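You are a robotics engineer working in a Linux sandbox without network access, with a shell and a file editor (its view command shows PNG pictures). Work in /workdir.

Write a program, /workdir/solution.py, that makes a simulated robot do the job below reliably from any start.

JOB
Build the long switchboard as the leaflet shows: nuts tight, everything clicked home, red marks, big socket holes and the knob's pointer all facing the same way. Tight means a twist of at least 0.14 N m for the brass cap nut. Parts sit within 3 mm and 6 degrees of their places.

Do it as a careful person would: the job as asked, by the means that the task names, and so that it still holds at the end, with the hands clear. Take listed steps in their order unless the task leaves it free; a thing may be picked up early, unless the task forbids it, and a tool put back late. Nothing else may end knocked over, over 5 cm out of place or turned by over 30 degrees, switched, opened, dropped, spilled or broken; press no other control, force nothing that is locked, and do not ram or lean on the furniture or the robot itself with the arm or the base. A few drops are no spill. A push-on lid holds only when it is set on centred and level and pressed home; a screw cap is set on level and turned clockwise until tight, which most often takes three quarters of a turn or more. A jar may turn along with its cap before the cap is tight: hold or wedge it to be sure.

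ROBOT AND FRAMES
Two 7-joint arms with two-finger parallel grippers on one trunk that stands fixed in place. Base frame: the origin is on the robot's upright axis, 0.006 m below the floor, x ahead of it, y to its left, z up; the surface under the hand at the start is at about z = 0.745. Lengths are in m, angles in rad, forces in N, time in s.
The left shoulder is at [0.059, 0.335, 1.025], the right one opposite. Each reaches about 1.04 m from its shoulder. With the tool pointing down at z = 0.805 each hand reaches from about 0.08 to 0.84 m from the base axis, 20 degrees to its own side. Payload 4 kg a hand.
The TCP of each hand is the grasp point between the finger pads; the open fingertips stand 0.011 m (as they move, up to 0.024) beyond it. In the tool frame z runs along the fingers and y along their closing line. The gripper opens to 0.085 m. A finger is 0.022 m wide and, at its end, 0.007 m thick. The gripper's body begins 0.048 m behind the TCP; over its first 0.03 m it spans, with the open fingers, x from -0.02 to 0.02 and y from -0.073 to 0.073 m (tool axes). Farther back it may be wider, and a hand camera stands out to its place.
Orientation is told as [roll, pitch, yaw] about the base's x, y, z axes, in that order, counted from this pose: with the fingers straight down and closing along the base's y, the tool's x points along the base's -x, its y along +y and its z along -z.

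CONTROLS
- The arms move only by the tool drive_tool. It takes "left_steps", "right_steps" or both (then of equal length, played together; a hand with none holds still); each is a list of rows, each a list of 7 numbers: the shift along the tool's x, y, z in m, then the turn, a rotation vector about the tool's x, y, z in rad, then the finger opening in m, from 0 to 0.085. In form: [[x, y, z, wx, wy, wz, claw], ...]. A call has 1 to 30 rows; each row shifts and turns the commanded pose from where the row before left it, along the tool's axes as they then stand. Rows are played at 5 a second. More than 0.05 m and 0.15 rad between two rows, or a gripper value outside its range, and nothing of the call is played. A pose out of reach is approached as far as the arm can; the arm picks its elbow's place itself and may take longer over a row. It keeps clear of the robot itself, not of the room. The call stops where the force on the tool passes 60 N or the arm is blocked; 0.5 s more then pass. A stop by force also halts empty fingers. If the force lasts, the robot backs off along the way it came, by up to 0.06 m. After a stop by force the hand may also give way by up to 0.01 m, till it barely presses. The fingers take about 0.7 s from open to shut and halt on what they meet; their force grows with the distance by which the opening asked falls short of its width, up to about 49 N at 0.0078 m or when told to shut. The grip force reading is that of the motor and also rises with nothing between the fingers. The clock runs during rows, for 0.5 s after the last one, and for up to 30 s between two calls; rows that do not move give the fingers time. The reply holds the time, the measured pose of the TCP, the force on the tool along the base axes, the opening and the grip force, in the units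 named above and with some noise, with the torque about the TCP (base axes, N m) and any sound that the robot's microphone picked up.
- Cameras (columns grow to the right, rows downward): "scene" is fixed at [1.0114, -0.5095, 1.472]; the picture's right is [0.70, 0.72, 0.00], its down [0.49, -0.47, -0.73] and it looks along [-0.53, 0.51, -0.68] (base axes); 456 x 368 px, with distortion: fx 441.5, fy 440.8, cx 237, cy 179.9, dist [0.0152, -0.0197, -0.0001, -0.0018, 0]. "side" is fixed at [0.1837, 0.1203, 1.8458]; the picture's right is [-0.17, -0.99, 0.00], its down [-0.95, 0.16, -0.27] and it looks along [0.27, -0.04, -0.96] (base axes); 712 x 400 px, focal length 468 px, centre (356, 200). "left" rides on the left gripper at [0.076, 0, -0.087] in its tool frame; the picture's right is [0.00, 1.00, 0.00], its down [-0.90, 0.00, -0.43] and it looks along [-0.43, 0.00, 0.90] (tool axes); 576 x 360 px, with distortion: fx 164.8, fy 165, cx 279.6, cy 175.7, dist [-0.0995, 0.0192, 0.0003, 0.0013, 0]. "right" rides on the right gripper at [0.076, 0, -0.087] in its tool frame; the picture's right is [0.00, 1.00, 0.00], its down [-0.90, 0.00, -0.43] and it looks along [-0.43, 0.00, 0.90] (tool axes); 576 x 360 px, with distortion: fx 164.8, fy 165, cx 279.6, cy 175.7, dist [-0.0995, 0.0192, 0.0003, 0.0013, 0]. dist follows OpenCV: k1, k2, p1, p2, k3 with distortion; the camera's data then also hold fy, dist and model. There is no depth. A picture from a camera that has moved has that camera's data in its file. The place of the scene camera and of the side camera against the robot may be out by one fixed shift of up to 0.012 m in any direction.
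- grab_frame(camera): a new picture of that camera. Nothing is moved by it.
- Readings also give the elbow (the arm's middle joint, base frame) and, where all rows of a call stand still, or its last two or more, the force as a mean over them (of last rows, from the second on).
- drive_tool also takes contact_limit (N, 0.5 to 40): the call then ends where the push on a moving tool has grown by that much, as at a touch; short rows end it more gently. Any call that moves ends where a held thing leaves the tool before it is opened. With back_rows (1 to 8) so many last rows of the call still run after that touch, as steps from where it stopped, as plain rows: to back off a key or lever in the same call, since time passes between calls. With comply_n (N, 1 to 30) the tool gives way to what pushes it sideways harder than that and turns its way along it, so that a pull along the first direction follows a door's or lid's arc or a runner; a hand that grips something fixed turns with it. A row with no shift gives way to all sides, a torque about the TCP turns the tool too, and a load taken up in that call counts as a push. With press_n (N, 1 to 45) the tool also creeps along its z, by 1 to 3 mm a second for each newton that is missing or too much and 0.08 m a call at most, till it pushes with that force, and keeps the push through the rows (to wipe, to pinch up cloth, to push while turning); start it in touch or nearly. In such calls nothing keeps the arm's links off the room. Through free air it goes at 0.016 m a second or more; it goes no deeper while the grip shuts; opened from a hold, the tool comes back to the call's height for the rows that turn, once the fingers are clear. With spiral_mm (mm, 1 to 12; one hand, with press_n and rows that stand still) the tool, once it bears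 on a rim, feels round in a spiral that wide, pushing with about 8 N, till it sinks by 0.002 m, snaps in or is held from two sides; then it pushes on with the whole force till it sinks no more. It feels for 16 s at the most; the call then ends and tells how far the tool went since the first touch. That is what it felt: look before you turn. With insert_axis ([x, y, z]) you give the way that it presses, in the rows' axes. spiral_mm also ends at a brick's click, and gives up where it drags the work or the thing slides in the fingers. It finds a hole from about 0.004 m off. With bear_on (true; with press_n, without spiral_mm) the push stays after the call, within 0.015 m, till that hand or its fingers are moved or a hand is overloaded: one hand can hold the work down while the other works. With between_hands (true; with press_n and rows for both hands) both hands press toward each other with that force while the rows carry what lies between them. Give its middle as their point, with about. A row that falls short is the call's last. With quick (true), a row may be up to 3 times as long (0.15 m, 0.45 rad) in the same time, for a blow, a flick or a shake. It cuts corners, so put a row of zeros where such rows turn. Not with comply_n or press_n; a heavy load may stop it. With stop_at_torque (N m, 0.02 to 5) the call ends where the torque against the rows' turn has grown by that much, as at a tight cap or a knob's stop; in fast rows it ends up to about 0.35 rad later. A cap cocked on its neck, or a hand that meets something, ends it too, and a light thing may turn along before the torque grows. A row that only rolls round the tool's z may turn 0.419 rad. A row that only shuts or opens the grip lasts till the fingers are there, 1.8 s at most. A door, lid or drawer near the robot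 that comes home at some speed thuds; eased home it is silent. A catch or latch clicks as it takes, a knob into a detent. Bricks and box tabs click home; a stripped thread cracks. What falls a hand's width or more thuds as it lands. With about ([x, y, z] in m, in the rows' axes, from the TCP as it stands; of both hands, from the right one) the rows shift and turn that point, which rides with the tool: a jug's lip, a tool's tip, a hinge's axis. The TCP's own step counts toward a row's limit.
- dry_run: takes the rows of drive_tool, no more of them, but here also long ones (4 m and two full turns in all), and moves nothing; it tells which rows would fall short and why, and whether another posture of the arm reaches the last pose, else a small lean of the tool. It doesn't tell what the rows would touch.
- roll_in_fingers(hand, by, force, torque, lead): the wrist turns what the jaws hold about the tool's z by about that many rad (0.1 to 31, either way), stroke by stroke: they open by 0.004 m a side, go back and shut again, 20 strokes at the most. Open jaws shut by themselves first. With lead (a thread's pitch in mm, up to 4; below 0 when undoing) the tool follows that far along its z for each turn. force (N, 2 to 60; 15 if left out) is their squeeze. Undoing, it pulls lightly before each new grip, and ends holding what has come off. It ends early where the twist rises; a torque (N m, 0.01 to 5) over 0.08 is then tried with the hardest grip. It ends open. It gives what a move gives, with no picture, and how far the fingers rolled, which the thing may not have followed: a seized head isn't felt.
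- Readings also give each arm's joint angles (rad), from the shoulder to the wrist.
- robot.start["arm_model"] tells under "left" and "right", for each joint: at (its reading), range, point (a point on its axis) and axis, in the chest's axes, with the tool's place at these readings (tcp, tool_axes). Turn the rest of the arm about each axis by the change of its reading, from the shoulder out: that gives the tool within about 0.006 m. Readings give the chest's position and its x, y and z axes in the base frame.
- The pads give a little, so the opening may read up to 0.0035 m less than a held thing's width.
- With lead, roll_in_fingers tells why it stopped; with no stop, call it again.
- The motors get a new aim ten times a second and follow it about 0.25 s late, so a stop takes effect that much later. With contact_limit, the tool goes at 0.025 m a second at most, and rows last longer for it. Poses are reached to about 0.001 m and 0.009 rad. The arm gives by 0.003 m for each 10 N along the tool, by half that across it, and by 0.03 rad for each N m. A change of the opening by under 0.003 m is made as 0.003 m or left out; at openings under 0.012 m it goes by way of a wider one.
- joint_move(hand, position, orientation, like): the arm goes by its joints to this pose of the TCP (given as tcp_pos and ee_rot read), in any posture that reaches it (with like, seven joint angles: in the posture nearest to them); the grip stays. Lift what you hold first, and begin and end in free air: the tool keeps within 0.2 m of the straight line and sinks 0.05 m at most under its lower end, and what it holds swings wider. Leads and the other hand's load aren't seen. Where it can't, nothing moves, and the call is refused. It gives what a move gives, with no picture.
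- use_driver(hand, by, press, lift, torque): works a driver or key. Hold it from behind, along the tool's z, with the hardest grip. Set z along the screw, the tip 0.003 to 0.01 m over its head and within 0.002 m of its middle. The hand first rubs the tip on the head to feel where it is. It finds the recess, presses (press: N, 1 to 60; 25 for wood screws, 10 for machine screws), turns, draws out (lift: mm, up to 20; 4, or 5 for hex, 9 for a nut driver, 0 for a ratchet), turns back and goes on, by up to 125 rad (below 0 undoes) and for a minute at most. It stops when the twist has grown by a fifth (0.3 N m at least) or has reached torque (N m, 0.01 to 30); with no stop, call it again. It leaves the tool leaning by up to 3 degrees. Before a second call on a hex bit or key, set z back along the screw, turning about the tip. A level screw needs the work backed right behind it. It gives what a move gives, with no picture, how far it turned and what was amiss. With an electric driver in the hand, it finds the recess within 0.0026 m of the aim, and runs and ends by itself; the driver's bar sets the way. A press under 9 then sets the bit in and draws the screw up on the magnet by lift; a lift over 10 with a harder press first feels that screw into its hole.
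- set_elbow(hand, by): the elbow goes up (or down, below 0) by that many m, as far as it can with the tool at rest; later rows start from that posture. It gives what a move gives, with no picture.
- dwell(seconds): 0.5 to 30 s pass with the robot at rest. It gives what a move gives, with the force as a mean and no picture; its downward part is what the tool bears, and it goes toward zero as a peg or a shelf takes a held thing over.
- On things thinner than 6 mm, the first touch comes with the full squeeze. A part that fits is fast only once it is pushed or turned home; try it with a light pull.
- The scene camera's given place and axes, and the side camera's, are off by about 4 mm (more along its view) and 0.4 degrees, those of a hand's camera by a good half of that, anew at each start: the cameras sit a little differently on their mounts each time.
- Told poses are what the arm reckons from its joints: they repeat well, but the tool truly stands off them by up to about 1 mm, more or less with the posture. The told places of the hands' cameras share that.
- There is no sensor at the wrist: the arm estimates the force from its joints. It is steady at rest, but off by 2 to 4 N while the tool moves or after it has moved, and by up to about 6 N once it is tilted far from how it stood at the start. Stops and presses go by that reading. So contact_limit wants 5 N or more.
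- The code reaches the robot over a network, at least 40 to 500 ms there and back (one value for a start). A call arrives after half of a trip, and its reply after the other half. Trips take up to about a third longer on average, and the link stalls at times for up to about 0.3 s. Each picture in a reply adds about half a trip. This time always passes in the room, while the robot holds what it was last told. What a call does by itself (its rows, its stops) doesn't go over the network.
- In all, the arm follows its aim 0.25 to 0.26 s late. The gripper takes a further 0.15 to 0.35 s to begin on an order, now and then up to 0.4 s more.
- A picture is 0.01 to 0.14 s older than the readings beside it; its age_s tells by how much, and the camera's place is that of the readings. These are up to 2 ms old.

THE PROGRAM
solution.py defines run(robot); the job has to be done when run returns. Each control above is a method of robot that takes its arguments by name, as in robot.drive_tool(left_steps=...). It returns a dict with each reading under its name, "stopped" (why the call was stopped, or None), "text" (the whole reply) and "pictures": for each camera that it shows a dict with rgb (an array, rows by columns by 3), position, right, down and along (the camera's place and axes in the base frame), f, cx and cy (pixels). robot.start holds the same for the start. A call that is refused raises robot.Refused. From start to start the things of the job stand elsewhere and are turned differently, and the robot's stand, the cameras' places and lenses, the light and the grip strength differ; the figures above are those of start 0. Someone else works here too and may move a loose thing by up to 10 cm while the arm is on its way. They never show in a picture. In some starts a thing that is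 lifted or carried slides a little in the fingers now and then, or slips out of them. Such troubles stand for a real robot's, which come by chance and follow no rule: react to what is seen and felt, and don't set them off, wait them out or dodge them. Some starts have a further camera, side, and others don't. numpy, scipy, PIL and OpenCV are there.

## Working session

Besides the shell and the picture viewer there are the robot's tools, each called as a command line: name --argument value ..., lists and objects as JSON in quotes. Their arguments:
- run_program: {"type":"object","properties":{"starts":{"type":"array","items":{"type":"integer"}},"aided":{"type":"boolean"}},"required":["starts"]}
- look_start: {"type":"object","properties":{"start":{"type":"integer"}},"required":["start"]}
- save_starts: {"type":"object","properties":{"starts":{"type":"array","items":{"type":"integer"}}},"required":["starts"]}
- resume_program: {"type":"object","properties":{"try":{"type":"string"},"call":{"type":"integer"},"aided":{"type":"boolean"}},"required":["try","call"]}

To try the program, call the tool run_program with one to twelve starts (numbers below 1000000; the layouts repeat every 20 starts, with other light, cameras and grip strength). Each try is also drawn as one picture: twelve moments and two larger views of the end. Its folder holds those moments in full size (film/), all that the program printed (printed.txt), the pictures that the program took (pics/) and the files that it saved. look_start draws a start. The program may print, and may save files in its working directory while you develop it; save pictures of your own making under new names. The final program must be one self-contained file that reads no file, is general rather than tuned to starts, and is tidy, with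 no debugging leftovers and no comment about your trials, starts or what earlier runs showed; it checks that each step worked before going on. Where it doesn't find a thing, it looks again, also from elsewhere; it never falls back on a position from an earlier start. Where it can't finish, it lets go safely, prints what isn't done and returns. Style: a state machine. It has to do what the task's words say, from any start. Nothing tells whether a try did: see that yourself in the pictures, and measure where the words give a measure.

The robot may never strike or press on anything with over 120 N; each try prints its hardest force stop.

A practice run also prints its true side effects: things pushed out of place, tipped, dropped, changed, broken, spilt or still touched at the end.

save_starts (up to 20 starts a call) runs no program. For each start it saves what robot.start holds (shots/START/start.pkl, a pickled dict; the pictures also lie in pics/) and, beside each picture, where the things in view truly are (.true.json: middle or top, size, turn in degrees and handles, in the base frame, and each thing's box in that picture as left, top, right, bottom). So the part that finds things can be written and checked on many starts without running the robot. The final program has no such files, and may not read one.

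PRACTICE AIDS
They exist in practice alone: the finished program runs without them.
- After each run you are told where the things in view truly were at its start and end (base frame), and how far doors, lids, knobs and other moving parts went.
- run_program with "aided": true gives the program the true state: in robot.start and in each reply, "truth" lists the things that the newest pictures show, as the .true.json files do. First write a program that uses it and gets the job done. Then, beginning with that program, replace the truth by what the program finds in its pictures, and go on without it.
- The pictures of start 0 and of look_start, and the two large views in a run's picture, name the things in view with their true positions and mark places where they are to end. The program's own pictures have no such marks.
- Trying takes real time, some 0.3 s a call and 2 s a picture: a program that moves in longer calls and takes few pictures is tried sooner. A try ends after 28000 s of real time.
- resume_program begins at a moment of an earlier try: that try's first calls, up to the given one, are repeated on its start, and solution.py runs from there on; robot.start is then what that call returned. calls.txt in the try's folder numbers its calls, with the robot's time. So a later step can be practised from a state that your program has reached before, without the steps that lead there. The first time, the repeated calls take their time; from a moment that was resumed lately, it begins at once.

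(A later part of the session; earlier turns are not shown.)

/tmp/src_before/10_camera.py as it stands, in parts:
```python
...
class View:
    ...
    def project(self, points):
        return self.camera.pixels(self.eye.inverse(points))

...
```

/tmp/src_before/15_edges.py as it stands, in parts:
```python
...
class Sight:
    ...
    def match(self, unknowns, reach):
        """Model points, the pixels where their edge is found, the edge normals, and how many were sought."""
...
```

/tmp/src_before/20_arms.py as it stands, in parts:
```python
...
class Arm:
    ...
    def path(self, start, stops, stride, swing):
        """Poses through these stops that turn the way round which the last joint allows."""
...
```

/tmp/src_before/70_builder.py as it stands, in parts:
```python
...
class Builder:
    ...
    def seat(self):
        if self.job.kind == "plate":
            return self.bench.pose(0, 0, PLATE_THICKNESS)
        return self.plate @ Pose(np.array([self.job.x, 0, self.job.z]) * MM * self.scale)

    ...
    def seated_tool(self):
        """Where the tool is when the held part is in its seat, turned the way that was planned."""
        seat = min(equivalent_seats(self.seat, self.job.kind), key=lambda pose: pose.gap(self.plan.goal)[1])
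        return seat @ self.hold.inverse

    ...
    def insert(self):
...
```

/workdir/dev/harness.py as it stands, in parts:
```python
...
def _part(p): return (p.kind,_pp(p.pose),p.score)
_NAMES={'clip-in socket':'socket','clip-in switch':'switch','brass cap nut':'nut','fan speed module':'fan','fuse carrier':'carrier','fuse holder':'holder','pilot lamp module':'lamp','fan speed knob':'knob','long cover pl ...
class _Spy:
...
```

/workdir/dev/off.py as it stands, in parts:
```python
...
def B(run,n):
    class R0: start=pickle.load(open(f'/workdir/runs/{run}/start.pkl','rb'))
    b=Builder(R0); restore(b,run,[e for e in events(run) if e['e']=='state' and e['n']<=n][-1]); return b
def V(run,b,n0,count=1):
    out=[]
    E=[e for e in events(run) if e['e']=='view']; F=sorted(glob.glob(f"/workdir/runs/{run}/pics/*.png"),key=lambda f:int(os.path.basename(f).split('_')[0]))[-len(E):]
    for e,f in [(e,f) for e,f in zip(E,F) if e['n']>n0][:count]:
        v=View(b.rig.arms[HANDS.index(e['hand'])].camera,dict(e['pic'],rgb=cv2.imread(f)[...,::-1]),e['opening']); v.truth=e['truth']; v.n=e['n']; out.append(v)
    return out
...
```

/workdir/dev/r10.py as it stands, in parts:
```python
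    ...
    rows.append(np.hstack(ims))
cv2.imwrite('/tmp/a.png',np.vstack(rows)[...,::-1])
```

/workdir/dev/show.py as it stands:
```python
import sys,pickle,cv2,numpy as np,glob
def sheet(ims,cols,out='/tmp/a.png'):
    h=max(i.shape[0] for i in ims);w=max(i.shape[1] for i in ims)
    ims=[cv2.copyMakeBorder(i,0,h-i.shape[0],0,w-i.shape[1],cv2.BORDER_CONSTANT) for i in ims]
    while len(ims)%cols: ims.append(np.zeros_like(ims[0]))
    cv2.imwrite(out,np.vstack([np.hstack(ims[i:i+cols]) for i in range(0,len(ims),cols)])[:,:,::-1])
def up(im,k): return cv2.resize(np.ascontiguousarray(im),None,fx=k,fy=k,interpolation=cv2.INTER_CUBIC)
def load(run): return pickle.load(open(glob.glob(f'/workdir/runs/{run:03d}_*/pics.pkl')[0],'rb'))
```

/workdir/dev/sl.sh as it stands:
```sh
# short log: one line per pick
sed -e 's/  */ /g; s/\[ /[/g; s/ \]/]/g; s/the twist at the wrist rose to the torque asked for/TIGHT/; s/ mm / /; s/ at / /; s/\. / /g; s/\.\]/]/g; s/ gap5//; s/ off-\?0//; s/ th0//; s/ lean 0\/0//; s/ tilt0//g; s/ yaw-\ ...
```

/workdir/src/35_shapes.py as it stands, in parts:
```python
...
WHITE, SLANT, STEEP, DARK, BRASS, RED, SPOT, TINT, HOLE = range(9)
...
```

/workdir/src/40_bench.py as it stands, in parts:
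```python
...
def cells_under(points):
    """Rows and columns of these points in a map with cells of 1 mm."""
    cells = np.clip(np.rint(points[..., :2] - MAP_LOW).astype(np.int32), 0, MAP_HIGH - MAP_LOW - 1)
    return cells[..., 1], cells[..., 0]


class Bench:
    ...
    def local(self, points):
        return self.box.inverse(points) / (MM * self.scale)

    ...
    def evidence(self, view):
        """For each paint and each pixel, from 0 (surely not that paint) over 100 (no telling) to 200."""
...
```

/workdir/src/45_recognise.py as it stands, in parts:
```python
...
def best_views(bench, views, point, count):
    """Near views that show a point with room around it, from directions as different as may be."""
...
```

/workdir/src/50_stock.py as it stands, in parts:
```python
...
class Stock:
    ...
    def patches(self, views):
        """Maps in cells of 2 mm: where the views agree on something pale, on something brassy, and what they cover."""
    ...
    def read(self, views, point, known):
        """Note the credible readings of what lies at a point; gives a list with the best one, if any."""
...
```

```bash
cd /workdir && sh dev/sl.sh 023_start36 | tail -16 | cut -c1-400; grep -n '^63[0-3] ' runs/023_start36/calls.log | cut -c1-500; sed -n '628,634p' runs/023_start36/calls.txt | cut -c1-600; ls runs/023_start36/pics | awk 'NR>150' | head -30; cat dev/off.py
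```

```text
@721 1323s lamp -112 !! not found
@732 1334s lamp -112 [-134 -26 15] t135 sc627 l set c28 w52 d4 th128 lean 12/19 -> [-0 -130] t108 <IS fuse holder[-3.5 -0.9 5.7] yaw-11 tilt3>|!! PICK @741 the fingers closed to 63 instead of 52 mm
@751 1365s fan +124 [273 97 -43] sc2734 r FIT c1 w52 d4 <[0.2 -0 -0.4] yaw-1>|!! ALIGN @771 the plate is not where it was
@783 1404s fan +124 [273 98 -43] sc2772 r FIT c1 w52 d4 <[-0.4 -0.4 -0.6] yaw-1>|!! ALIGN @802 the plate is not where it was
@813 1442s fan +124 [273 98 -43] sc2742 r FIT c2 w52 d4 <[0.1 -0.2 -0.8]>|!! ALIGN @832 the plate is not where it was
@843 1477s fan +124 [273 98 -43] sc2757 r FIT c2 w52 d4 <[-0 -0.1 -0.7]>|!! ALIGN @861 the plate is not where it was
@872 1516s fan +124 [273 98 -43] sc2777 r FIT c2 w52 d4 <[-0.2 -0.7 -0.7]>|!! ALIGN @893 the plate is not where it was
@904 1555s fan +124 [271 98 -43] sc2731 r FIT c2 w52 d4 <[0.2 -0.6 -0.7]>|!! ALIGN @924 the plate is not where it was
@936 1597s fan +124 [271 98 -43] sc2765 r FIT c1 w52 d4 <[-0.3 -0.2 -0.6]>|!! ALIGN @956 the plate is not where it was
@967 1634s fan +124 [271 98 -43] sc2783 r FIT c2 w52 d4 <[0.1 -0.7 -0.8]>|!! ALIGN @986 the plate is not where it was|!! LOCATE @998 a pose was out of reach
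@998 1674s carrier -135 !! not found
@1009 1683s carrier -135 !! not found
@1018 1717s SURVEY k0.954 missing 1 cpu 129 MB 238 ['lamp -112 mm', 'fan at +124 mm', 'knob at +124 mm']
@1048 1773s SURVEY k0.954 missing 1 cpu 163 MB 238 ['lamp -112 mm', 'fan at +124 mm', 'knob at +124 mm']
@1080 1830s SURVEY k0.954 missing 1 cpu 197 MB 238 ['lamp -112 mm', 'fan at +124 mm', 'knob at +124 mm']
@1113 1868s FINISH k0.954 missing 1 cpu 197 MB 238 ['lamp -112 mm', 'fan at +124 mm', 'knob at +124 mm', 'carrier at -135 mm']|
533:630 1208.1 drive l 2  [504.2  92.9 840.4] [ 0.   0.1 88.5] w 0.0524 F [3.0, 0.7, 0.8] q [0.253, 0.717, -0.384, 1.587, 0.318, 0.901, 0.846] room 0.52  
534:631 1209.5 drive l 7 {'contact_limit': 6.0} [504.2  92.9 836.6] [ 0.   0.1 88.5] w 0.0524 F [2.7, 1.4, 0.9] q [0.253, 0.723, -0.38, 1.59, 0.321, 0.892, 0.845] room 0.52  stopped in row 4 (left hand): the force on the tool changed by as much as was asked; the commanded pose now lies on the row's line, as far along as th
535:632 1214.3 drive l 5 {'press_n': 9, 'spiral_mm': 3} [501.5  91.1 825.7] [-1.6 -0.2 88.5] w 0.0524 F [3.2, -1.1, 3.2] q [0.278, 0.721, -0.361, 1.632, 0.346, 0.827, 0.808] room 0.53  stopped in row 5 (left hand): it sank and bears again, or is held from two sides; the commanded pose is now the measured one
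536:633 1215.9 drive l 3  [498.7  91.3 823.5] [-1.1 -0.3 88.4] w 0.0616 F [-0.3, -2.4, -0.6] q [0.279, 0.726, -0.363, 1.634, 0.344, 0.829, 0.81] room 0.53  
628 1205.8 s grab_frame
629 1207.2 s drive_tool
630 1208.1 s drive_tool
631 1209.5 s drive_tool
632 1214.3 s drive_tool
633 1215.9 s drive_tool
634 1216.8 s drive_tool
1126_left.json
1126_left.png
1127_right.json
1127_right.png
1129_left.json
1129_left.png
1130_right.json
1130_right.png
1132_left.json
1132_left.png
1133_right.json
1133_right.png
1140_left.json
1140_left.png
1141_right.json
1141_right.png
1143_left.json
1143_left.png
1144_right.json
1144_right.png
1147_left.json
1147_left.png
1148_right.json
1148_right.png
1150_left.json
1150_left.png
1151_right.json
1151_right.png
1153_left.json
1153_left.png
"""Offline access to a run: B(run, call) -> Builder at the last state change at or before that call; V(run,b,call) -> View."""
import os,sys,pickle,time
os.environ['OPENBLAS_NUM_THREADS']='1'
import glob
open('/tmp/solh_%d.py'%os.getpid(),'w').write(''.join(open(f).read() for f in sorted(glob.glob('/workdir/src/*.py'))+['/workdir/dev/harness.py']))
sys.dont_write_bytecode=True; sys.path[:0]=['/tmp','/workdir/dev']
S=__import__('solh_%d'%os.getpid()); os.remove(S.__file__)
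globals().update({k:v for k,v in vars(S).items() if not k.startswith('__')})
from show import sheet,up
from functools import lru_cache
events=lru_cache(4)(events); desc=S._desc
def B(run,n):
    class R0: start=pickle.load(open(f'/workdir/runs/{run}/start.pkl','rb'))
    b=Builder(R0); restore(b,run,[e for e in events(run) if e['e']=='state' and e['n']<=n][-1]); return b
def V(run,b,n0,count=1):
    out=[]
    E=[e for e in events(run) if e['e']=='view']; F=sorted(glob.glob(f"/workdir/runs/{run}/pics/*.png"),key=lambda f:int(os.path.basename(f).split('_')[0]))[-len(E):]
    for e,f in [(e,f) for e,f in zip(E,F) if e['n']>n0][:count]:
        v=View(b.rig.arms[HANDS.index(e['hand'])].camera,dict(e['pic'],rgb=cv2.imread(f)[...,::-1]),e['opening']); v.truth=e['truth']; v.n=e['n']; out.append(v)
    return out
def draw(crop,part,z=2,cut=24,text=''):
    im=up(np.clip(crop.rgb*1.25,0,255).astype(np.uint8),z).copy()
    if part is not None:
        sm=part.shape.fine; p=np.float32(crop.eye.inverse(part.centre))[None]; R=np.float32(crop.eye.R.T@part.pose.R)[None]
        line=np.argmax(SIGHT_LINES@(-R[0].T@unit(p[0]))); u,v=crop.pixels(p,R,sm.edge_points)
        for a,b,w in zip(u[0],v[0],sm.lengths[line]):
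            if w>0: im[min(int((b+.5)*z),len(im)-1),min(int((a+.5)*z),len(im)-1)]=(0,255,0)
        u,v=crop.pixels(p,R,np.float32(np.array([[0,0,0],[0,.012,0]])-part.shape.centre).T)
        cv2.circle(im,(int((u[0,1]+.5)*z),int((v[0,1]+.5)*z)),1,(0,120,255),-1)
    im=im[cut*z:-cut*z,cut*z:-cut*z].copy()
    for i,t in enumerate(text.split('|')): cv2.putText(im,t,(2,11+12*i),0,0.38,(255,255,0),1)
    return im
def picks(b,part):
    te=b.terrain(part)
    for h in part.shape.handles:
        for a in b.rig.arms:
            o=[(180-T.tilt,180-g[0].tool.tilt,float(a.strain(T)),min(x.cost+te.crowding(part.pose@x.tool,x) for x in g)) for R,_ in h.approaches(0) for g in [h.grasps(R)] for T in [part.pose@g[0].tool] if T.tilt>124]
            o=sorted(x for x in o if np.isfinite(x).all())
            if o: print(' w%.0f'%(h.width*1e3),a.name[0],' '.join('%.0f/%.0f:%.0f+%.0f'%x for x in sorted(o,key=lambda x:x[2]+x[3])[:5]))
```

```bash
cd /workdir && sh dev/sl.sh 023_start36 | grep -n 'holder\|lamp' | head -5 | cut -c1-500; cat > /tmp/a.py <<'E'
import sys; sys.path.insert(0,'/workdir/dev')
from off import *
run='023_start36'
b=B(run,629)
vs=V(run,b,627,40)
print([v.n for v in vs])
for v in vs:
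    T=[t for t in v.truth or [] if t['name'] in('pilot lamp module','fuse holder','long cover plate')]
    print(v.n,[(t['name'][:5],np.round(np.array(t['centre'])*1e3,1).tolist(),t['yaw'],t['tilt']) for t in T])
print(b.seat.p*1e3, b.seated_tool.p*1e3)
E
python /tmp/a.py | cut -c1-250 | head -40
```

```text
18:@566 1136s holder -135 [-483 -131 -43] sc1667 l FIT c1 w52 d4 <[-0.5 -0.2 -0.2]>|hold <[0.1 1.4 -1]>|in 17.3 s5.3|touch 4.5|snap 25
19:@603 1186s lamp -112 [-492 -53 -42] sc1399 l FIT c1 w52 d4 <[-1 0.7 -1.2]>|hold <[-0.2 1.1 -1.2]>|in 18.1 s7.2|snap None|touch 15.9|!! FASTEN @635 it is not in its seat
20:@644 1238s lamp -112 !! not found
22:@687 1288s lamp -112 [-114 1 14] sc675 l FIT c2 w52 d4 <[-0.4 -0.5 -0.7] yaw-180 tilt2>|!! ALIGN @710 a pose was out of reach|!! SET_DOWN @716 it slipped out of the fingers
23:@721 1323s lamp -112 !! not found
[628, 648, 652, 655, 660, 661, 665, 666, 668, 669, 671, 672, 674, 675, 677, 678, 680, 681, 683, 684, 686, 687, 693, 698, 702, 725, 729, 732, 736, 739, 741, 756, 759, 763, 776, 788, 791, 794, 806, 818]
628 [('long ', [500.0, -17.0, 802.0], -92.0, 0), ('fuse ', [504.0, 112.0, 799.0], -92.0, 0), ('pilot', [400.0, 95.0, 838.0], 88.0, 0)]
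648 [('long ', [500.0, -17.0, 809.0], -92.0, 2), ('fuse ', [505.0, 112.0, 811.0], -92.0, 2), ('pilot', [504.0, 91.0, 811.0], 88.0, 2)]
652 [('long ', [500.0, -17.0, 809.0], -92.0, 2), ('fuse ', [505.0, 112.0, 811.0], -92.0, 2), ('pilot', [504.0, 91.0, 811.0], 88.0, 2)]
655 [('long ', [500.0, -17.0, 809.0], -92.0, 2), ('fuse ', [505.0, 112.0, 811.0], -92.0, 2), ('pilot', [504.0, 91.0, 811.0], 88.0, 2)]
660 [('long ', [500.0, -17.0, 809.0], -92.0, 2), ('fuse ', [505.0, 112.0, 811.0], -92.0, 2), ('pilot', [504.0, 91.0, 811.0], 88.0, 2)]
661 [('long ', [500.0, -17.0, 809.0], -92.0, 2), ('fuse ', [505.0, 112.0, 811.0], -92.0, 2), ('pilot', [504.0, 91.0, 811.0], 88.0, 2)]
665 [('long ', [500.0, -17.0, 809.0], -92.0, 2), ('fuse ', [505.0, 112.0, 811.0], -92.0, 2), ('pilot', [504.0, 91.0, 811.0], 88.0, 2)]
666 [('long ', [500.0, -17.0, 809.0], -92.0, 2), ('fuse ', [505.0, 112.0, 811.0], -92.0, 2), ('pilot', [504.0, 91.0, 811.0], 88.0, 2)]
668 [('long ', [500.0, -17.0, 809.0], -92.0, 2), ('fuse ', [505.0, 112.0, 811.0], -92.0, 2), ('pilot', [504.0, 91.0, 811.0], 88.0, 2)]
669 [('long ', [500.0, -17.0, 809.0], -92.0, 2), ('fuse ', [505.0, 112.0, 811.0], -92.0, 2), ('pilot', [504.0, 91.0, 811.0], 88.0, 2)]
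671 [('long ', [500.0, -17.0, 809.0], -92.0, 2), ('fuse ', [505.0, 112.0, 811.0], -92.0, 2), ('pilot', [504.0, 91.0, 811.0], 88.0, 2)]
672 [('long ', [500.0, -17.0, 809.0], -92.0, 2), ('fuse ', [505.0, 112.0, 811.0], -92.0, 2), ('pilot', [504.0, 91.0, 811.0], 88.0, 2)]
674 [('long ', [500.0, -17.0, 809.0], -92.0, 2), ('fuse ', [505.0, 112.0, 811.0], -92.0, 2), ('pilot', [504.0, 91.0, 811.0], 88.0, 2)]
675 [('long ', [500.0, -17.0, 809.0], -92.0, 2), ('fuse ', [505.0, 112.0, 811.0], -92.0, 2), ('pilot', [504.0, 91.0, 811.0], 88.0, 2)]
677 [('long ', [500.0, -17.0, 809.0], -92.0, 2), ('fuse ', [505.0, 112.0, 811.0], -92.0, 2), ('pilot', [504.0, 91.0, 811.0], 88.0, 2)]
678 [('long ', [500.0, -17.0, 809.0], -92.0, 2), ('fuse ', [505.0, 112.0, 811.0], -92.0, 2), ('pilot', [504.0, 91.0, 811.0], 88.0, 2)]
680 [('long ', [500.0, -17.0, 809.0], -92.0, 2), ('fuse ', [505.0, 112.0, 811.0], -92.0, 2), ('pilot', [504.0, 91.0, 811.0], 88.0, 2)]
681 [('long ', [500.0, -17.0, 809.0], -92.0, 2), ('fuse ', [505.0, 112.0, 811.0], -92.0, 2), ('pilot', [504.0, 91.0, 811.0], 88.0, 2)]
683 [('long ', [500.0, -17.0, 809.0], -92.0, 2), ('fuse ', [505.0, 112.0, 811.0], -92.0, 2), ('pilot', [504.0, 91.0, 811.0], 88.0, 2)]
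684 [('long ', [500.0, -17.0, 809.0], -92.0, 2), ('fuse ', [505.0, 112.0, 811.0], -92.0, 2), ('pilot', [504.0, 91.0, 811.0], 88.0, 2)]
686 [('long ', [500.0, -17.0, 809.0], -92.0, 2), ('fuse ', [505.0, 112.0, 811.0], -92.0, 2), ('pilot', [504.0, 91.0, 811.0], 88.0, 2)]
687 [('long ', [500.0, -17.0, 809.0], -92.0, 2), ('fuse ', [505.0, 112.0, 811.0], -92.0, 2), ('pilot', [504.0, 91.0, 811.0], 88.0, 2)]
693 [('long ', [500.0, -17.0, 809.0], -92.0, 2), ('fuse ', [505.0, 112.0, 811.0], -92.0, 2), ('pilot', [504.0, 91.0, 811.0], 88.0, 2)]
698 [('long ', [500.0, -17.0, 809.0], -92.0, 2), ('fuse ', [505.0, 112.0, 811.0], -92.0, 2), ('pilot', [504.0, 91.0, 811.0], 88.0, 2)]
702 [('long ', [500.0, -17.0, 809.0], -92.0, 2), ('fuse ', [505.0, 112.0, 811.0], -92.0, 2), ('pilot', [504.0, 91.0, 811.0], 88.0, 2)]
725 [('long ', [443.0, -9.0, 810.0], -107.0, 3), ('fuse ', [482.0, 114.0, 812.0], -107.0, 3), ('pilot', [475.0, 93.0, 812.0], 73.0, 3)]
729 [('long ', [443.0, -9.0, 810.0], -107.0, 3), ('fuse ', [482.0, 114.0, 812.0], -107.0, 3), ('pilot', [475.0, 93.0, 812.0], 73.0, 3)]
732 [('long ', [443.0, -9.0, 810.0], -107.0, 3), ('fuse ', [482.0, 114.0, 812.0], -107.0, 3), ('pilot', [475.0, 93.0, 812.0], 73.0, 3)]
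736 [('long ', [443.0, -9.0, 810.0], -107.0, 3), ('fuse ', [482.0, 114.0, 812.0], -107.0, 3), ('pilot', [475.0, 93.0, 812.0], 73.0, 3)]
739 [('long ', [443.0, -9.0, 810.0], -107.0, 3), ('fuse ', [482.0, 114.0, 812.0], -107.0, 3), ('pilot', [475.0, 93.0, 812.0], 73.0, 3)]
741 [('long ', [443.0, -9.0, 810.0], -107.0, 3), ('fuse ', [482.0, 114.0, 812.0], -107.0, 3), ('pilot', [475.0, 93.0, 812.0], 73.0, 3)]
756 [('long ', [444.0, -9.0, 810.0], -107.0, 3), ('fuse ', [482.0, 114.0, 812.0], -108.0, 3), ('pilot', [476.0, 93.0, 812.0], 73.0, 3)]
759 [('long ', [444.0, -9.0, 810.0], -107.0, 3), ('fuse ', [482.0, 114.0, 812.0], -108.0, 3), ('pilot', [476.0, 93.0, 812.0], 73.0, 3)]
763 [('long ', [444.0, -9.0, 810.0], -107.0, 3), ('fuse ', [482.0, 114.0, 812.0], -108.0, 3), ('pilot', [476.0, 93.0, 812.0], 73.0, 3)]
776 [('long ', [444.0, -9.0, 810.0], -107.0, 3), ('fuse ', [482.0, 114.0, 812.0], -108.0, 3), ('pilot', [476.0, 93.0, 812.0], 73.0, 3)]
788 [('long ', [444.0, -9.0, 810.0], -107.0, 3), ('fuse ', [482.0, 114.0, 812.0], -108.0, 3), ('pilot', [476.0, 93.0, 812.0], 73.0, 3)]
791 [('long ', [444.0, -9.0, 810.0], -107.0, 3), ('fuse ', [482.0, 114.0, 812.0], -108.0, 3), ('pilot', [476.0, 93.0, 812.0], 73.0, 3)]
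794 [('long ', [444.0, -9.0, 810.0], -107.0, 3), ('fuse ', [482.0, 114.0, 812.0], -108.0, 3), ('pilot', [476.0, 93.0, 812.0], 73.0, 3)]
806 [('long ', [444.0, -9.0, 810.0], -107.0, 3), ('fuse ', [482.0, 114.0, 812.0], -108.0, 3), ('pilot', [476.0, 93.0, 812.0], 73.0, 3)]
```

```bash
cd /workdir && cat > dev/calls.py <<'E'
import re,glob,numpy as np
def calls(run):
    out=[]
    for l in open(f'/workdir/runs/{run}/calls.log'):
        m=re.match(r"(\d+) ([\d.]+) (\w+) (\w) (\d+) (\{.*?\})? ?\[([^]]*)\] \[([^]]*)\] w ([-\d.]+) F \[([^]]*)\] q \[([^]]*)\](?: room ([-\d.]+))? ?(.*)",l)
        if not m: continue
        f=lambda s:np.array([float(x) for x in s.replace(',',' ').split()])
        out.append(dict(n=int(m[1]),t=float(m[2]),name=m[3],h=m[4],rows=int(m[5]),opt=eval(m[6] or '{}'),p=f(m[7]),r=f(m[8]),w=float(m[9]),F=f(m[10]),q=f(m[11]),room=float(m[12] or 9),rest=m[13]))
    return out
def runs(*pre): return [d.split('/')[-1] for p in pre for d in sorted(glob.glob(f'/workdir/runs/{p}_start*'))]
E
cat > /tmp/a.py <<'E'
import sys; sys.path.insert(0,'/workdir/dev')
from calls import *
np.set_printoptions(precision=1,suppress=True,linewidth=200)
n=0
for run in runs('023'):
    C=calls(run)
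    for i,c in enumerate(C):
        if 'spiral_mm' in c['opt'] and c['opt']['spiral_mm']==3:
            j=i+1
            while j<len(C) and C[j]['w']<c['w']+0.003: j+=1
            d=C[j]['p']-C[i-1]['p']; n+=1
            if np.hypot(*d[:2])>2: print(run,c['n'],'w%.0f'%(c['w']*1e3),'after spiral',C[j-1]['p']-C[i-1]['p'],'opened',d,C[j]['r']-C[i-1]['r'],'yaw %.0f'%c['r'][2],j-i,c['rest'][30:60])
print(n)
E
python /tmp/a.py
```

```text
023_start20 416 w55 after spiral [-13.9 161.4 -45.2] opened [-13.7 161.5 -47.4] [-0.8 11.3 -0.4] yaw 96 13 
023_start20 616 w54 after spiral [ -2.4  -1.9 -11.7] opened [ -2.4  -1.9 -11.8] [ 0.1 -0.3  0. ] yaw 95 1  it sank and bears again, or i
023_start20 753 w26 after spiral [ -2.4   1.6 -10.7] opened [ -2.4   1.6 -10.7] [0.1 0.  0. ] yaw -40 1 : it sank and bears again, or 
023_start26 131 w17 after spiral [-2.1 -0.2  0.2] opened [-2.1 -0.2  0.2] [0.1 1.5 0. ] yaw -157 1 : it sank and bears again, or 
023_start26 438 w53 after spiral [ 3.2  1.  -9.6] opened [ 3.3  1.  -9.6] [-0.1  0.2  0.7] yaw -94 1  it sank and bears again, or i
023_start26 502 w53 after spiral [-2.5  0.  -3.4] opened [-3.4 -0.4 -3.1] [-0.7 -0.6  0.1] yaw 86 1  it sank and bears again, or i
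023_start26 539 w53 after spiral [ -2.9  -0.9 -12.2] opened [ -2.9  -0.9 -12.3] [ 0.3 -0.4  0. ] yaw 85 1  it sank and bears again, or i
023_start26 574 w53 after spiral [ -2.2  -1.7 -11.7] opened [ -2.2  -1.7 -11.7] [-0.9 -0.5 -0.2] yaw 86 1  it sank and bears again, or i
023_start30 133 w18 after spiral [-0.1 -2.6 -5.9] opened [-0.1 -2.6 -5.9] [ 0.1  0.1 -0.9] yaw -166 1 : it sank and bears again, or 
023_start30 244 w18 after spiral [ 1.2 -0.8 -0.6] opened [ 1.2 -3.6 -0.3] [ 0.  -0.4  2.3] yaw 160 2 
023_start30 734 w54 after spiral [ -2.8  -1.2 -12.8] opened [ -2.8  -1.2 -12.9] [ 0.3  0.  -0.3] yaw 95 1  it sank and bears again, or i
023_start30 773 w54 after spiral [-3.  -0.3 -9.9] opened [ -2.6  -0.6 -10.9] [ 0.2  0.4 -0.1] yaw 96 1  it sank and bears again, or i
023_start30 810 w54 after spiral [ -3.7  -2.  -11.7] opened [ -3.8  -2.  -11.7] [ 0.5  0.5 -0.2] yaw 96 1 : it sank and bears again, or 
023_start30 847 w25 after spiral [ -2.1  -1.9 -10.6] opened [ -2.1  -1.8 -10.6] [-0.5 -0.3  0. ] yaw 86 1 : it sank and bears again, or 
023_start31 466 w54 after spiral [-2.   0.7 -0.2] opened [-2.   0.7 -0.2] [-1.4  1.  -0.4] yaw 93 1  it sank and bears again, or i
023_start31 590 w54 after spiral [-0.9 -1.1  0.6] opened [-1.7 -1.7  0.8] [-1.3  0.2  0.1] yaw 93 1  it sank and bears again, or i
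023_start31 629 w54 after spiral [ -2.3  -0.7 -11.6] opened [ -2.3  -0.7 -11.7] [0.3 0.1 0.1] yaw 94 1  it sank and bears again, or i
023_start31 667 w54 after spiral [-1.7  0.9 -9.3] opened [-2.8  0.4 -9.2] [-1.4  0.1  0. ] yaw 94 1  it sank and bears again, or i
023_start31 705 w54 after spiral [ -3.7  -0.8 -12.1] opened [ -3.6  -0.8 -12.1] [-0.1  0.9 -0.2] yaw 94 1 : it sank and bears again, or 
023_start32 311 w17 after spiral [ 2.  -0.6 -0.2] opened [ 2.  -0.4  0.2] [-0.4 -0.5  0.2] yaw 164 2 
023_start32 553 w54 after spiral [ 0.2  2.8 -0.4] opened [ 0.1  2.8 -0.5] [-0.1  1.   0. ] yaw 89 2 
023_start32 646 w53 after spiral [ -2.3   0.1 -12.8] opened [ -2.3   0.1 -12.8] [-0.3  0.2 -0.4] yaw -91 1 : it sank and bears again, or 
023_start32 685 w53 after spiral [-1.2  1.4  0.5] opened [-1.5  2.8  0.5] [ 0.6  0.7 -1.3] yaw 88 2 
023_start32 721 w53 after spiral [-1.9 -1.3 -8.9] opened [-1.9 -1.3 -8.9] [-0.3  0.2  0.1] yaw 89 1  it sank and bears again, or i
023_start32 757 w53 after spiral [ -2.8  -1.  -12.6] opened [ -2.8  -1.  -12.6] [ 0.   0.3 -0.3] yaw 89 1 : it sank and bears again, or 
023_start32 791 w25 after spiral [ -1.   -2.2 -10.2] opened [ -0.9  -2.2 -10.2] [0.  0.4 0. ] yaw -136 1 : it sank and bears again, or 
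023_start34 268 w53 after spiral [ 2.2 -1.2 -3.4] opened [ 2.  -1.2 -3.6] [-1.3  0.9 -1.4] yaw -86 2 
023_start34 919 w25 after spiral [ -1.3  -2.2 -10.1] opened [ -1.2  -2.2 -10.1] [0.1 0.2 0. ] yaw -131 1 : it sank and bears again, or 
023_start35 266 w18 after spiral [-2.   0.6  0.2] opened [-2.1  0.6  0.3] [-0.3  1.4 -0.5] yaw 162 1  it sank and bears again, or i
023_start35 432 w56 after spiral [ -2.3   0.6 -10.2] opened [ -2.3   0.6 -10.3] [-0.2 -0.1 -0.1] yaw -92 1  it sank and bears again, or i
023_start35 470 w56 after spiral [ 2.4 -0.7 -4.4] opened [ 2.5 -0.8 -4.4] [-0.9 -0.1 -0.1] yaw -93 1  it sank and bears again, or i
023_start35 637 w56 after spiral [ -3.4  -1.3 -13.3] opened [ -3.4  -1.3 -13.4] [ 0.3  0.3 -0.1] yaw 88 1  it sank and bears again, or i
023_start35 674 w56 after spiral [ -2.8  -0.7 -13.8] opened [ -2.8  -0.7 -13.8] [-0.2  0.2 -0.1] yaw 88 1  it sank and bears again, or i
023_start35 712 w56 after spiral [ -3.1  -0.8 -13.5] opened [ -3.1  -0.8 -13.5] [ 0.4  0.2 -0.1] yaw 88 1 : it sank and bears again, or 
023_start35 750 w26 after spiral [ -2.8  -0.2 -10.7] opened [ -2.8  -0.2 -10.7] [-0.5 -0.3 -0.3] yaw -12 1 : it sank and bears again, or 
023_start35 848 w32 after spiral [  0.5  -2.1 -10.7] opened [  0.3  -2.1 -10.7] [ 0.8  1.1 -0.6] yaw -93 1 : it sank and bears again, or 
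023_start36 181 w16 after spiral [-0.2 -3.4 -6.4] opened [-0.2 -3.4 -6.4] [-0.3  0.7  0.2] yaw -118 1 : it sank and bears again, or 
023_start36 410 w52 after spiral [-1.5  1.2  0.8] opened [-1.9  1.3  0.8] [ 1.1 -0.7  0.5] yaw -92 1  it sank and bears again, or i
023_start36 521 w52 after spiral [ 0.6 -0.6 -1.9] opened [ 0.8 -3.1 -1.6] [ 0.4 -0.2 -2. ] yaw 87 2 
023_start36 595 w52 after spiral [ -3.   -0.7 -12. ] opened [ -3.   -0.7 -12. ] [0.2 0.3 0. ] yaw 88 1  it sank and bears again, or i
023_start36 632 w52 after spiral [ -2.7  -1.8 -10.9] opened [ -5.5  -1.6 -13.1] [-1.1 -0.4 -0.1] yaw 88 1  it sank and bears again, or i
023_start37 130 w17 after spiral [ 1.3  0.  -0.5] opened [ 2.  -0.5 -0.3] [ 0.1 -1.  -0.4] yaw -175 1 : it sank and bears again, or 
023_start37 183 w17 after spiral [-2.4 -2.2 -5.3] opened [-2.3 -2.2 -5.2] [0.  0.1 0. ] yaw -133 1 : it sank and bears again, or 
023_start37 236 w53 after spiral [ -1.9  -1.5 -10.2] opened [ -2.3  -1.7 -10.3] [0.8 0.7 0. ] yaw -94 1 : it sank and bears again, or 
023_start37 345 w53 after spiral [ -2.4  -0.2 -11.7] opened [ -2.4  -0.2 -11.7] [0.  0.2 0.1] yaw -94 1  it sank and bears again, or i
023_start37 459 w53 after spiral [ -0.9  -2.  -13.7] opened [ -0.9  -2.  -13.7] [-0.3 -0.1 -0.1] yaw 86 1 : it sank and bears again, or 
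023_start37 612 w53 after spiral [-2.1  0.8  0.8] opened [-3.   1.   0.9] [-1.4  0.6 -0.6] yaw 85 1  it sank and bears again, or i
023_start38 292 w52 after spiral [-0.1 -2.2  0.1] opened [-0.1 -2.1  0.1] [ 0.  -0.6 -0.9] yaw 90 1 : it sank and bears again, or 
023_start38 363 w52 after spiral [ 3.8  0.1 -2.7] opened [ 2.6  0.2 -3.2] [1.8 0.5 0.1] yaw 91 2 
023_start38 438 w52 after spiral [ -2.3   0.2 -11. ] opened [ -2.3   0.2 -10.9] [ 0.2 -0.2 -0.2] yaw 90 1  it sank and bears again, or i
023_start38 502 w52 after spiral [ 1.   2.3 -8.6] opened [ 1.2  2.3 -9.6] [-0.6  0.6  0.5] yaw -89 1 : it sank and bears again, or 
023_start38 539 w52 after spiral [ -2.   -0.1 -12.4] opened [ -2.   -0.3 -12.4] [0.2 0.4 0.1] yaw 91 1  it sank and bears again, or i
023_start38 577 w52 after spiral [ -1.3  -1.8 -12.5] opened [ -1.3  -1.8 -12.5] [ 0.  -0.1 -0.3] yaw 90 1  it sank and bears again, or i
023_start38 614 w52 after spiral [ -3.2  -0.4 -11.9] opened [ -3.2  -0.4 -12. ] [-0.2  0.  -0.4] yaw -90 1 : it sank and bears again, or 
023_start38 651 w24 after spiral [ -1.9   2.  -10. ] opened [ -1.7   2.  -10.3] [-0.3 -0.4  0. ] yaw 82 1 : it sank and bears again, or 
023_start39 129 w17 after spiral [-2.  -0.1  0.6] opened [-2.  -0.1  0.7] [ 0.3  1.3 -0.7] yaw -167 1 : it sank and bears again, or 
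023_start39 262 w54 after spiral [2.1 0.5 0.2] opened [2.1 0.5 0.1] [0.2 0.3 0.6] yaw 94 2 
023_start39 529 w54 after spiral [-1.7 -1.   0.2] opened [-2.7 -1.4  0.2] [ 1.1  0.5 -0.3] yaw -86 1 : it sank and bears again, or 
023_start39 779 w54 after spiral [ -1.4   2.7 -11.3] opened [ -3.8   6.3 -11.7] [-0.3 -0.2 -0.5] yaw -87 2 
023_start5 244 w18 after spiral [-2.8 -0.1  0.6] opened [-2.8 -0.1  0.7] [-0.3  1.2 -0.6] yaw 166 1  it sank and bears again, or i
023_start5 429 w52 after spiral [-1.5  0.   0.5] opened [-2.   0.2  0.2] [ 0.7 -0.5 -0.4] yaw -89 1  it sank and bears again, or i
023_start5 658 w52 after spiral [0.6 0.2 0.3] opened [ 1.6 -1.6  1.3] [ 0.2 -0.6 -0.3] yaw 91 2 
023_start5 731 w52 after spiral [ -3.3  -1.2 -13.1] opened [ -3.3  -1.2 -13.1] [0.1 0.3 0.4] yaw 91 1 : it sank and bears again, or 
023_start5 833 w24 after spiral [ -4.   -1.  -10.4] opened [ -4.   -1.  -10.4] [ 0.5 -0.3  0. ] yaw -80 1 : it sank and bears again, or 
101
```

```bash
cd /workdir
cat > /tmp/a.py <<'E'
import sys; sys.path.insert(0,'/workdir/dev')
from off import *
run='023_start20'
b=B(run,155)
vs=V(run,b,154,18)
T=[t for v in vs for t in v.truth or [] if t['name']=='brass cap nut' and t['centre'][1]<-0.23]
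print(T[0]); pt=np.array(T[0]['centre']); print(b.bench.local(pt))
pale,brassy,cov,pts=b.stock.patches(vs)
r,c=[x//2 for x in cells_under(b.bench.local(pt))]
m=np.dstack([pale,brassy,b.stock.cables]).astype(np.uint8)*255
ims=[up(m[r-40:r+40,c-40:c+40],3)]
for v in best_views(b.bench,vs,pt,3):
    u=v.project(pt[None])[0].astype(int); ev=b.bench.evidence(v)
    ims.append(up(v.rgb[u[1]-40:u[1]+40,u[0]-40:u[0]+40],3)); ims.append(up(np.dstack([ev[BRASS]]*3)[u[1]-40:u[1]+40,u[0]-40:u[0]+40],3))
print([i.shape for i in ims])
cv2.imwrite('/tmp/a.png',np.vstack([np.hstack(ims[:4]),np.hstack(ims[3:7])])[...,::-1])
print(b.stock.read(vs,pt,[]), {k:p.score for k,p in b.stock.finds[-1].items()})
E
python /tmp/a.py | cut -c1-300
```

```text
{'name': 'brass cap nut', 'centre': [0.498, -0.259, 0.764], 'size': [0.019, 0.019, 0.014], 'yaw': -59.0, 'tilt': 0, 'foot_top_z': [0.757, 0.771]}
[ 272.8 -102.4  -39.6]Traceback (most recent call last):
  File "/tmp/a.py", line 14, in <module>
    ims.append(up(v.rgb[u[1]-40:u[1]+40,u[0]-40:u[0]+40],3)); ims.append(up(np.dstack([ev[BRASS]]*3)[u[1]-40:u[1]+40,u[0]-40:u[0]+40],3))
               ~~^^^^^^^^^^^^^^^^^^^^^^^^^^^^^^^^^^^^^^^^^^
  File "/workdir/dev/show.py", line 7, in up
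    def up(im,k): return cv2.resize(np.ascontiguousarray(im),None,fx=k,fy=k,interpolation=cv2.INTER_CUBIC)
                         ~~~~~~~~~~^^^^^^^^^^^^^^^^^^^^^^^^^^^^^^^^^^^^^^^^^^^^^^^^^^^^^^^^^^^^^^^^^^^^^^^
cv2.error: OpenCV(4.12.0) /io/opencv/modules/imgproc/src/resize.cpp:4208: error: (-215:Assertion failed) !ssize.empty() in function 'resize'
```

View /tmp/a.png

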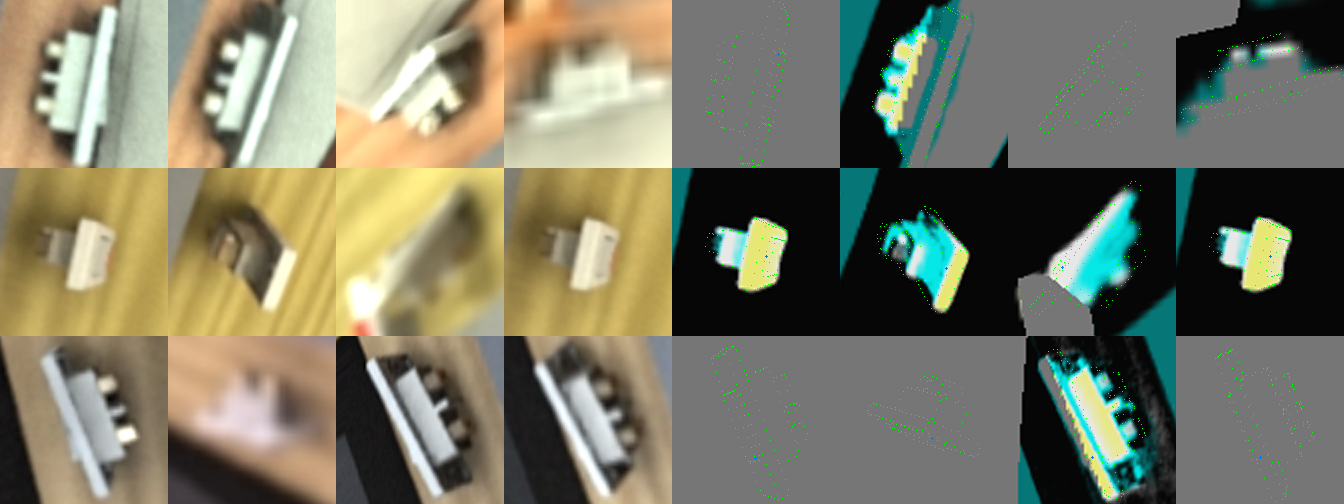

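```bash
cd /workdir && sed -i 's/    ims.append(up(v.rgb.*/    g=lambda im: up(cv2.getRectSubPix(np.ascontiguousarray(im),(80,80),tuple(map(float,u))),3); ims+=[g(v.rgb),g(np.dstack([ev[BRASS]]*3))]/' /tmp/a.py && python /tmp/a.py | cut -c1-300
```

```text
{'name': 'brass cap nut', 'centre': [0.498, -0.259, 0.764], 'size': [0.019, 0.019, 0.014], 'yaw': -59.0, 'tilt': 0, 'foot_top_z': [0.757, 0.771]}
[ 272.8 -102.4  -39.6]
[(240, 240, 3), (240, 240, 3), (240, 240, 3), (240, 240, 3), (240, 240, 3), (240, 240, 3), (240, 240, 3)]
[] {}
```

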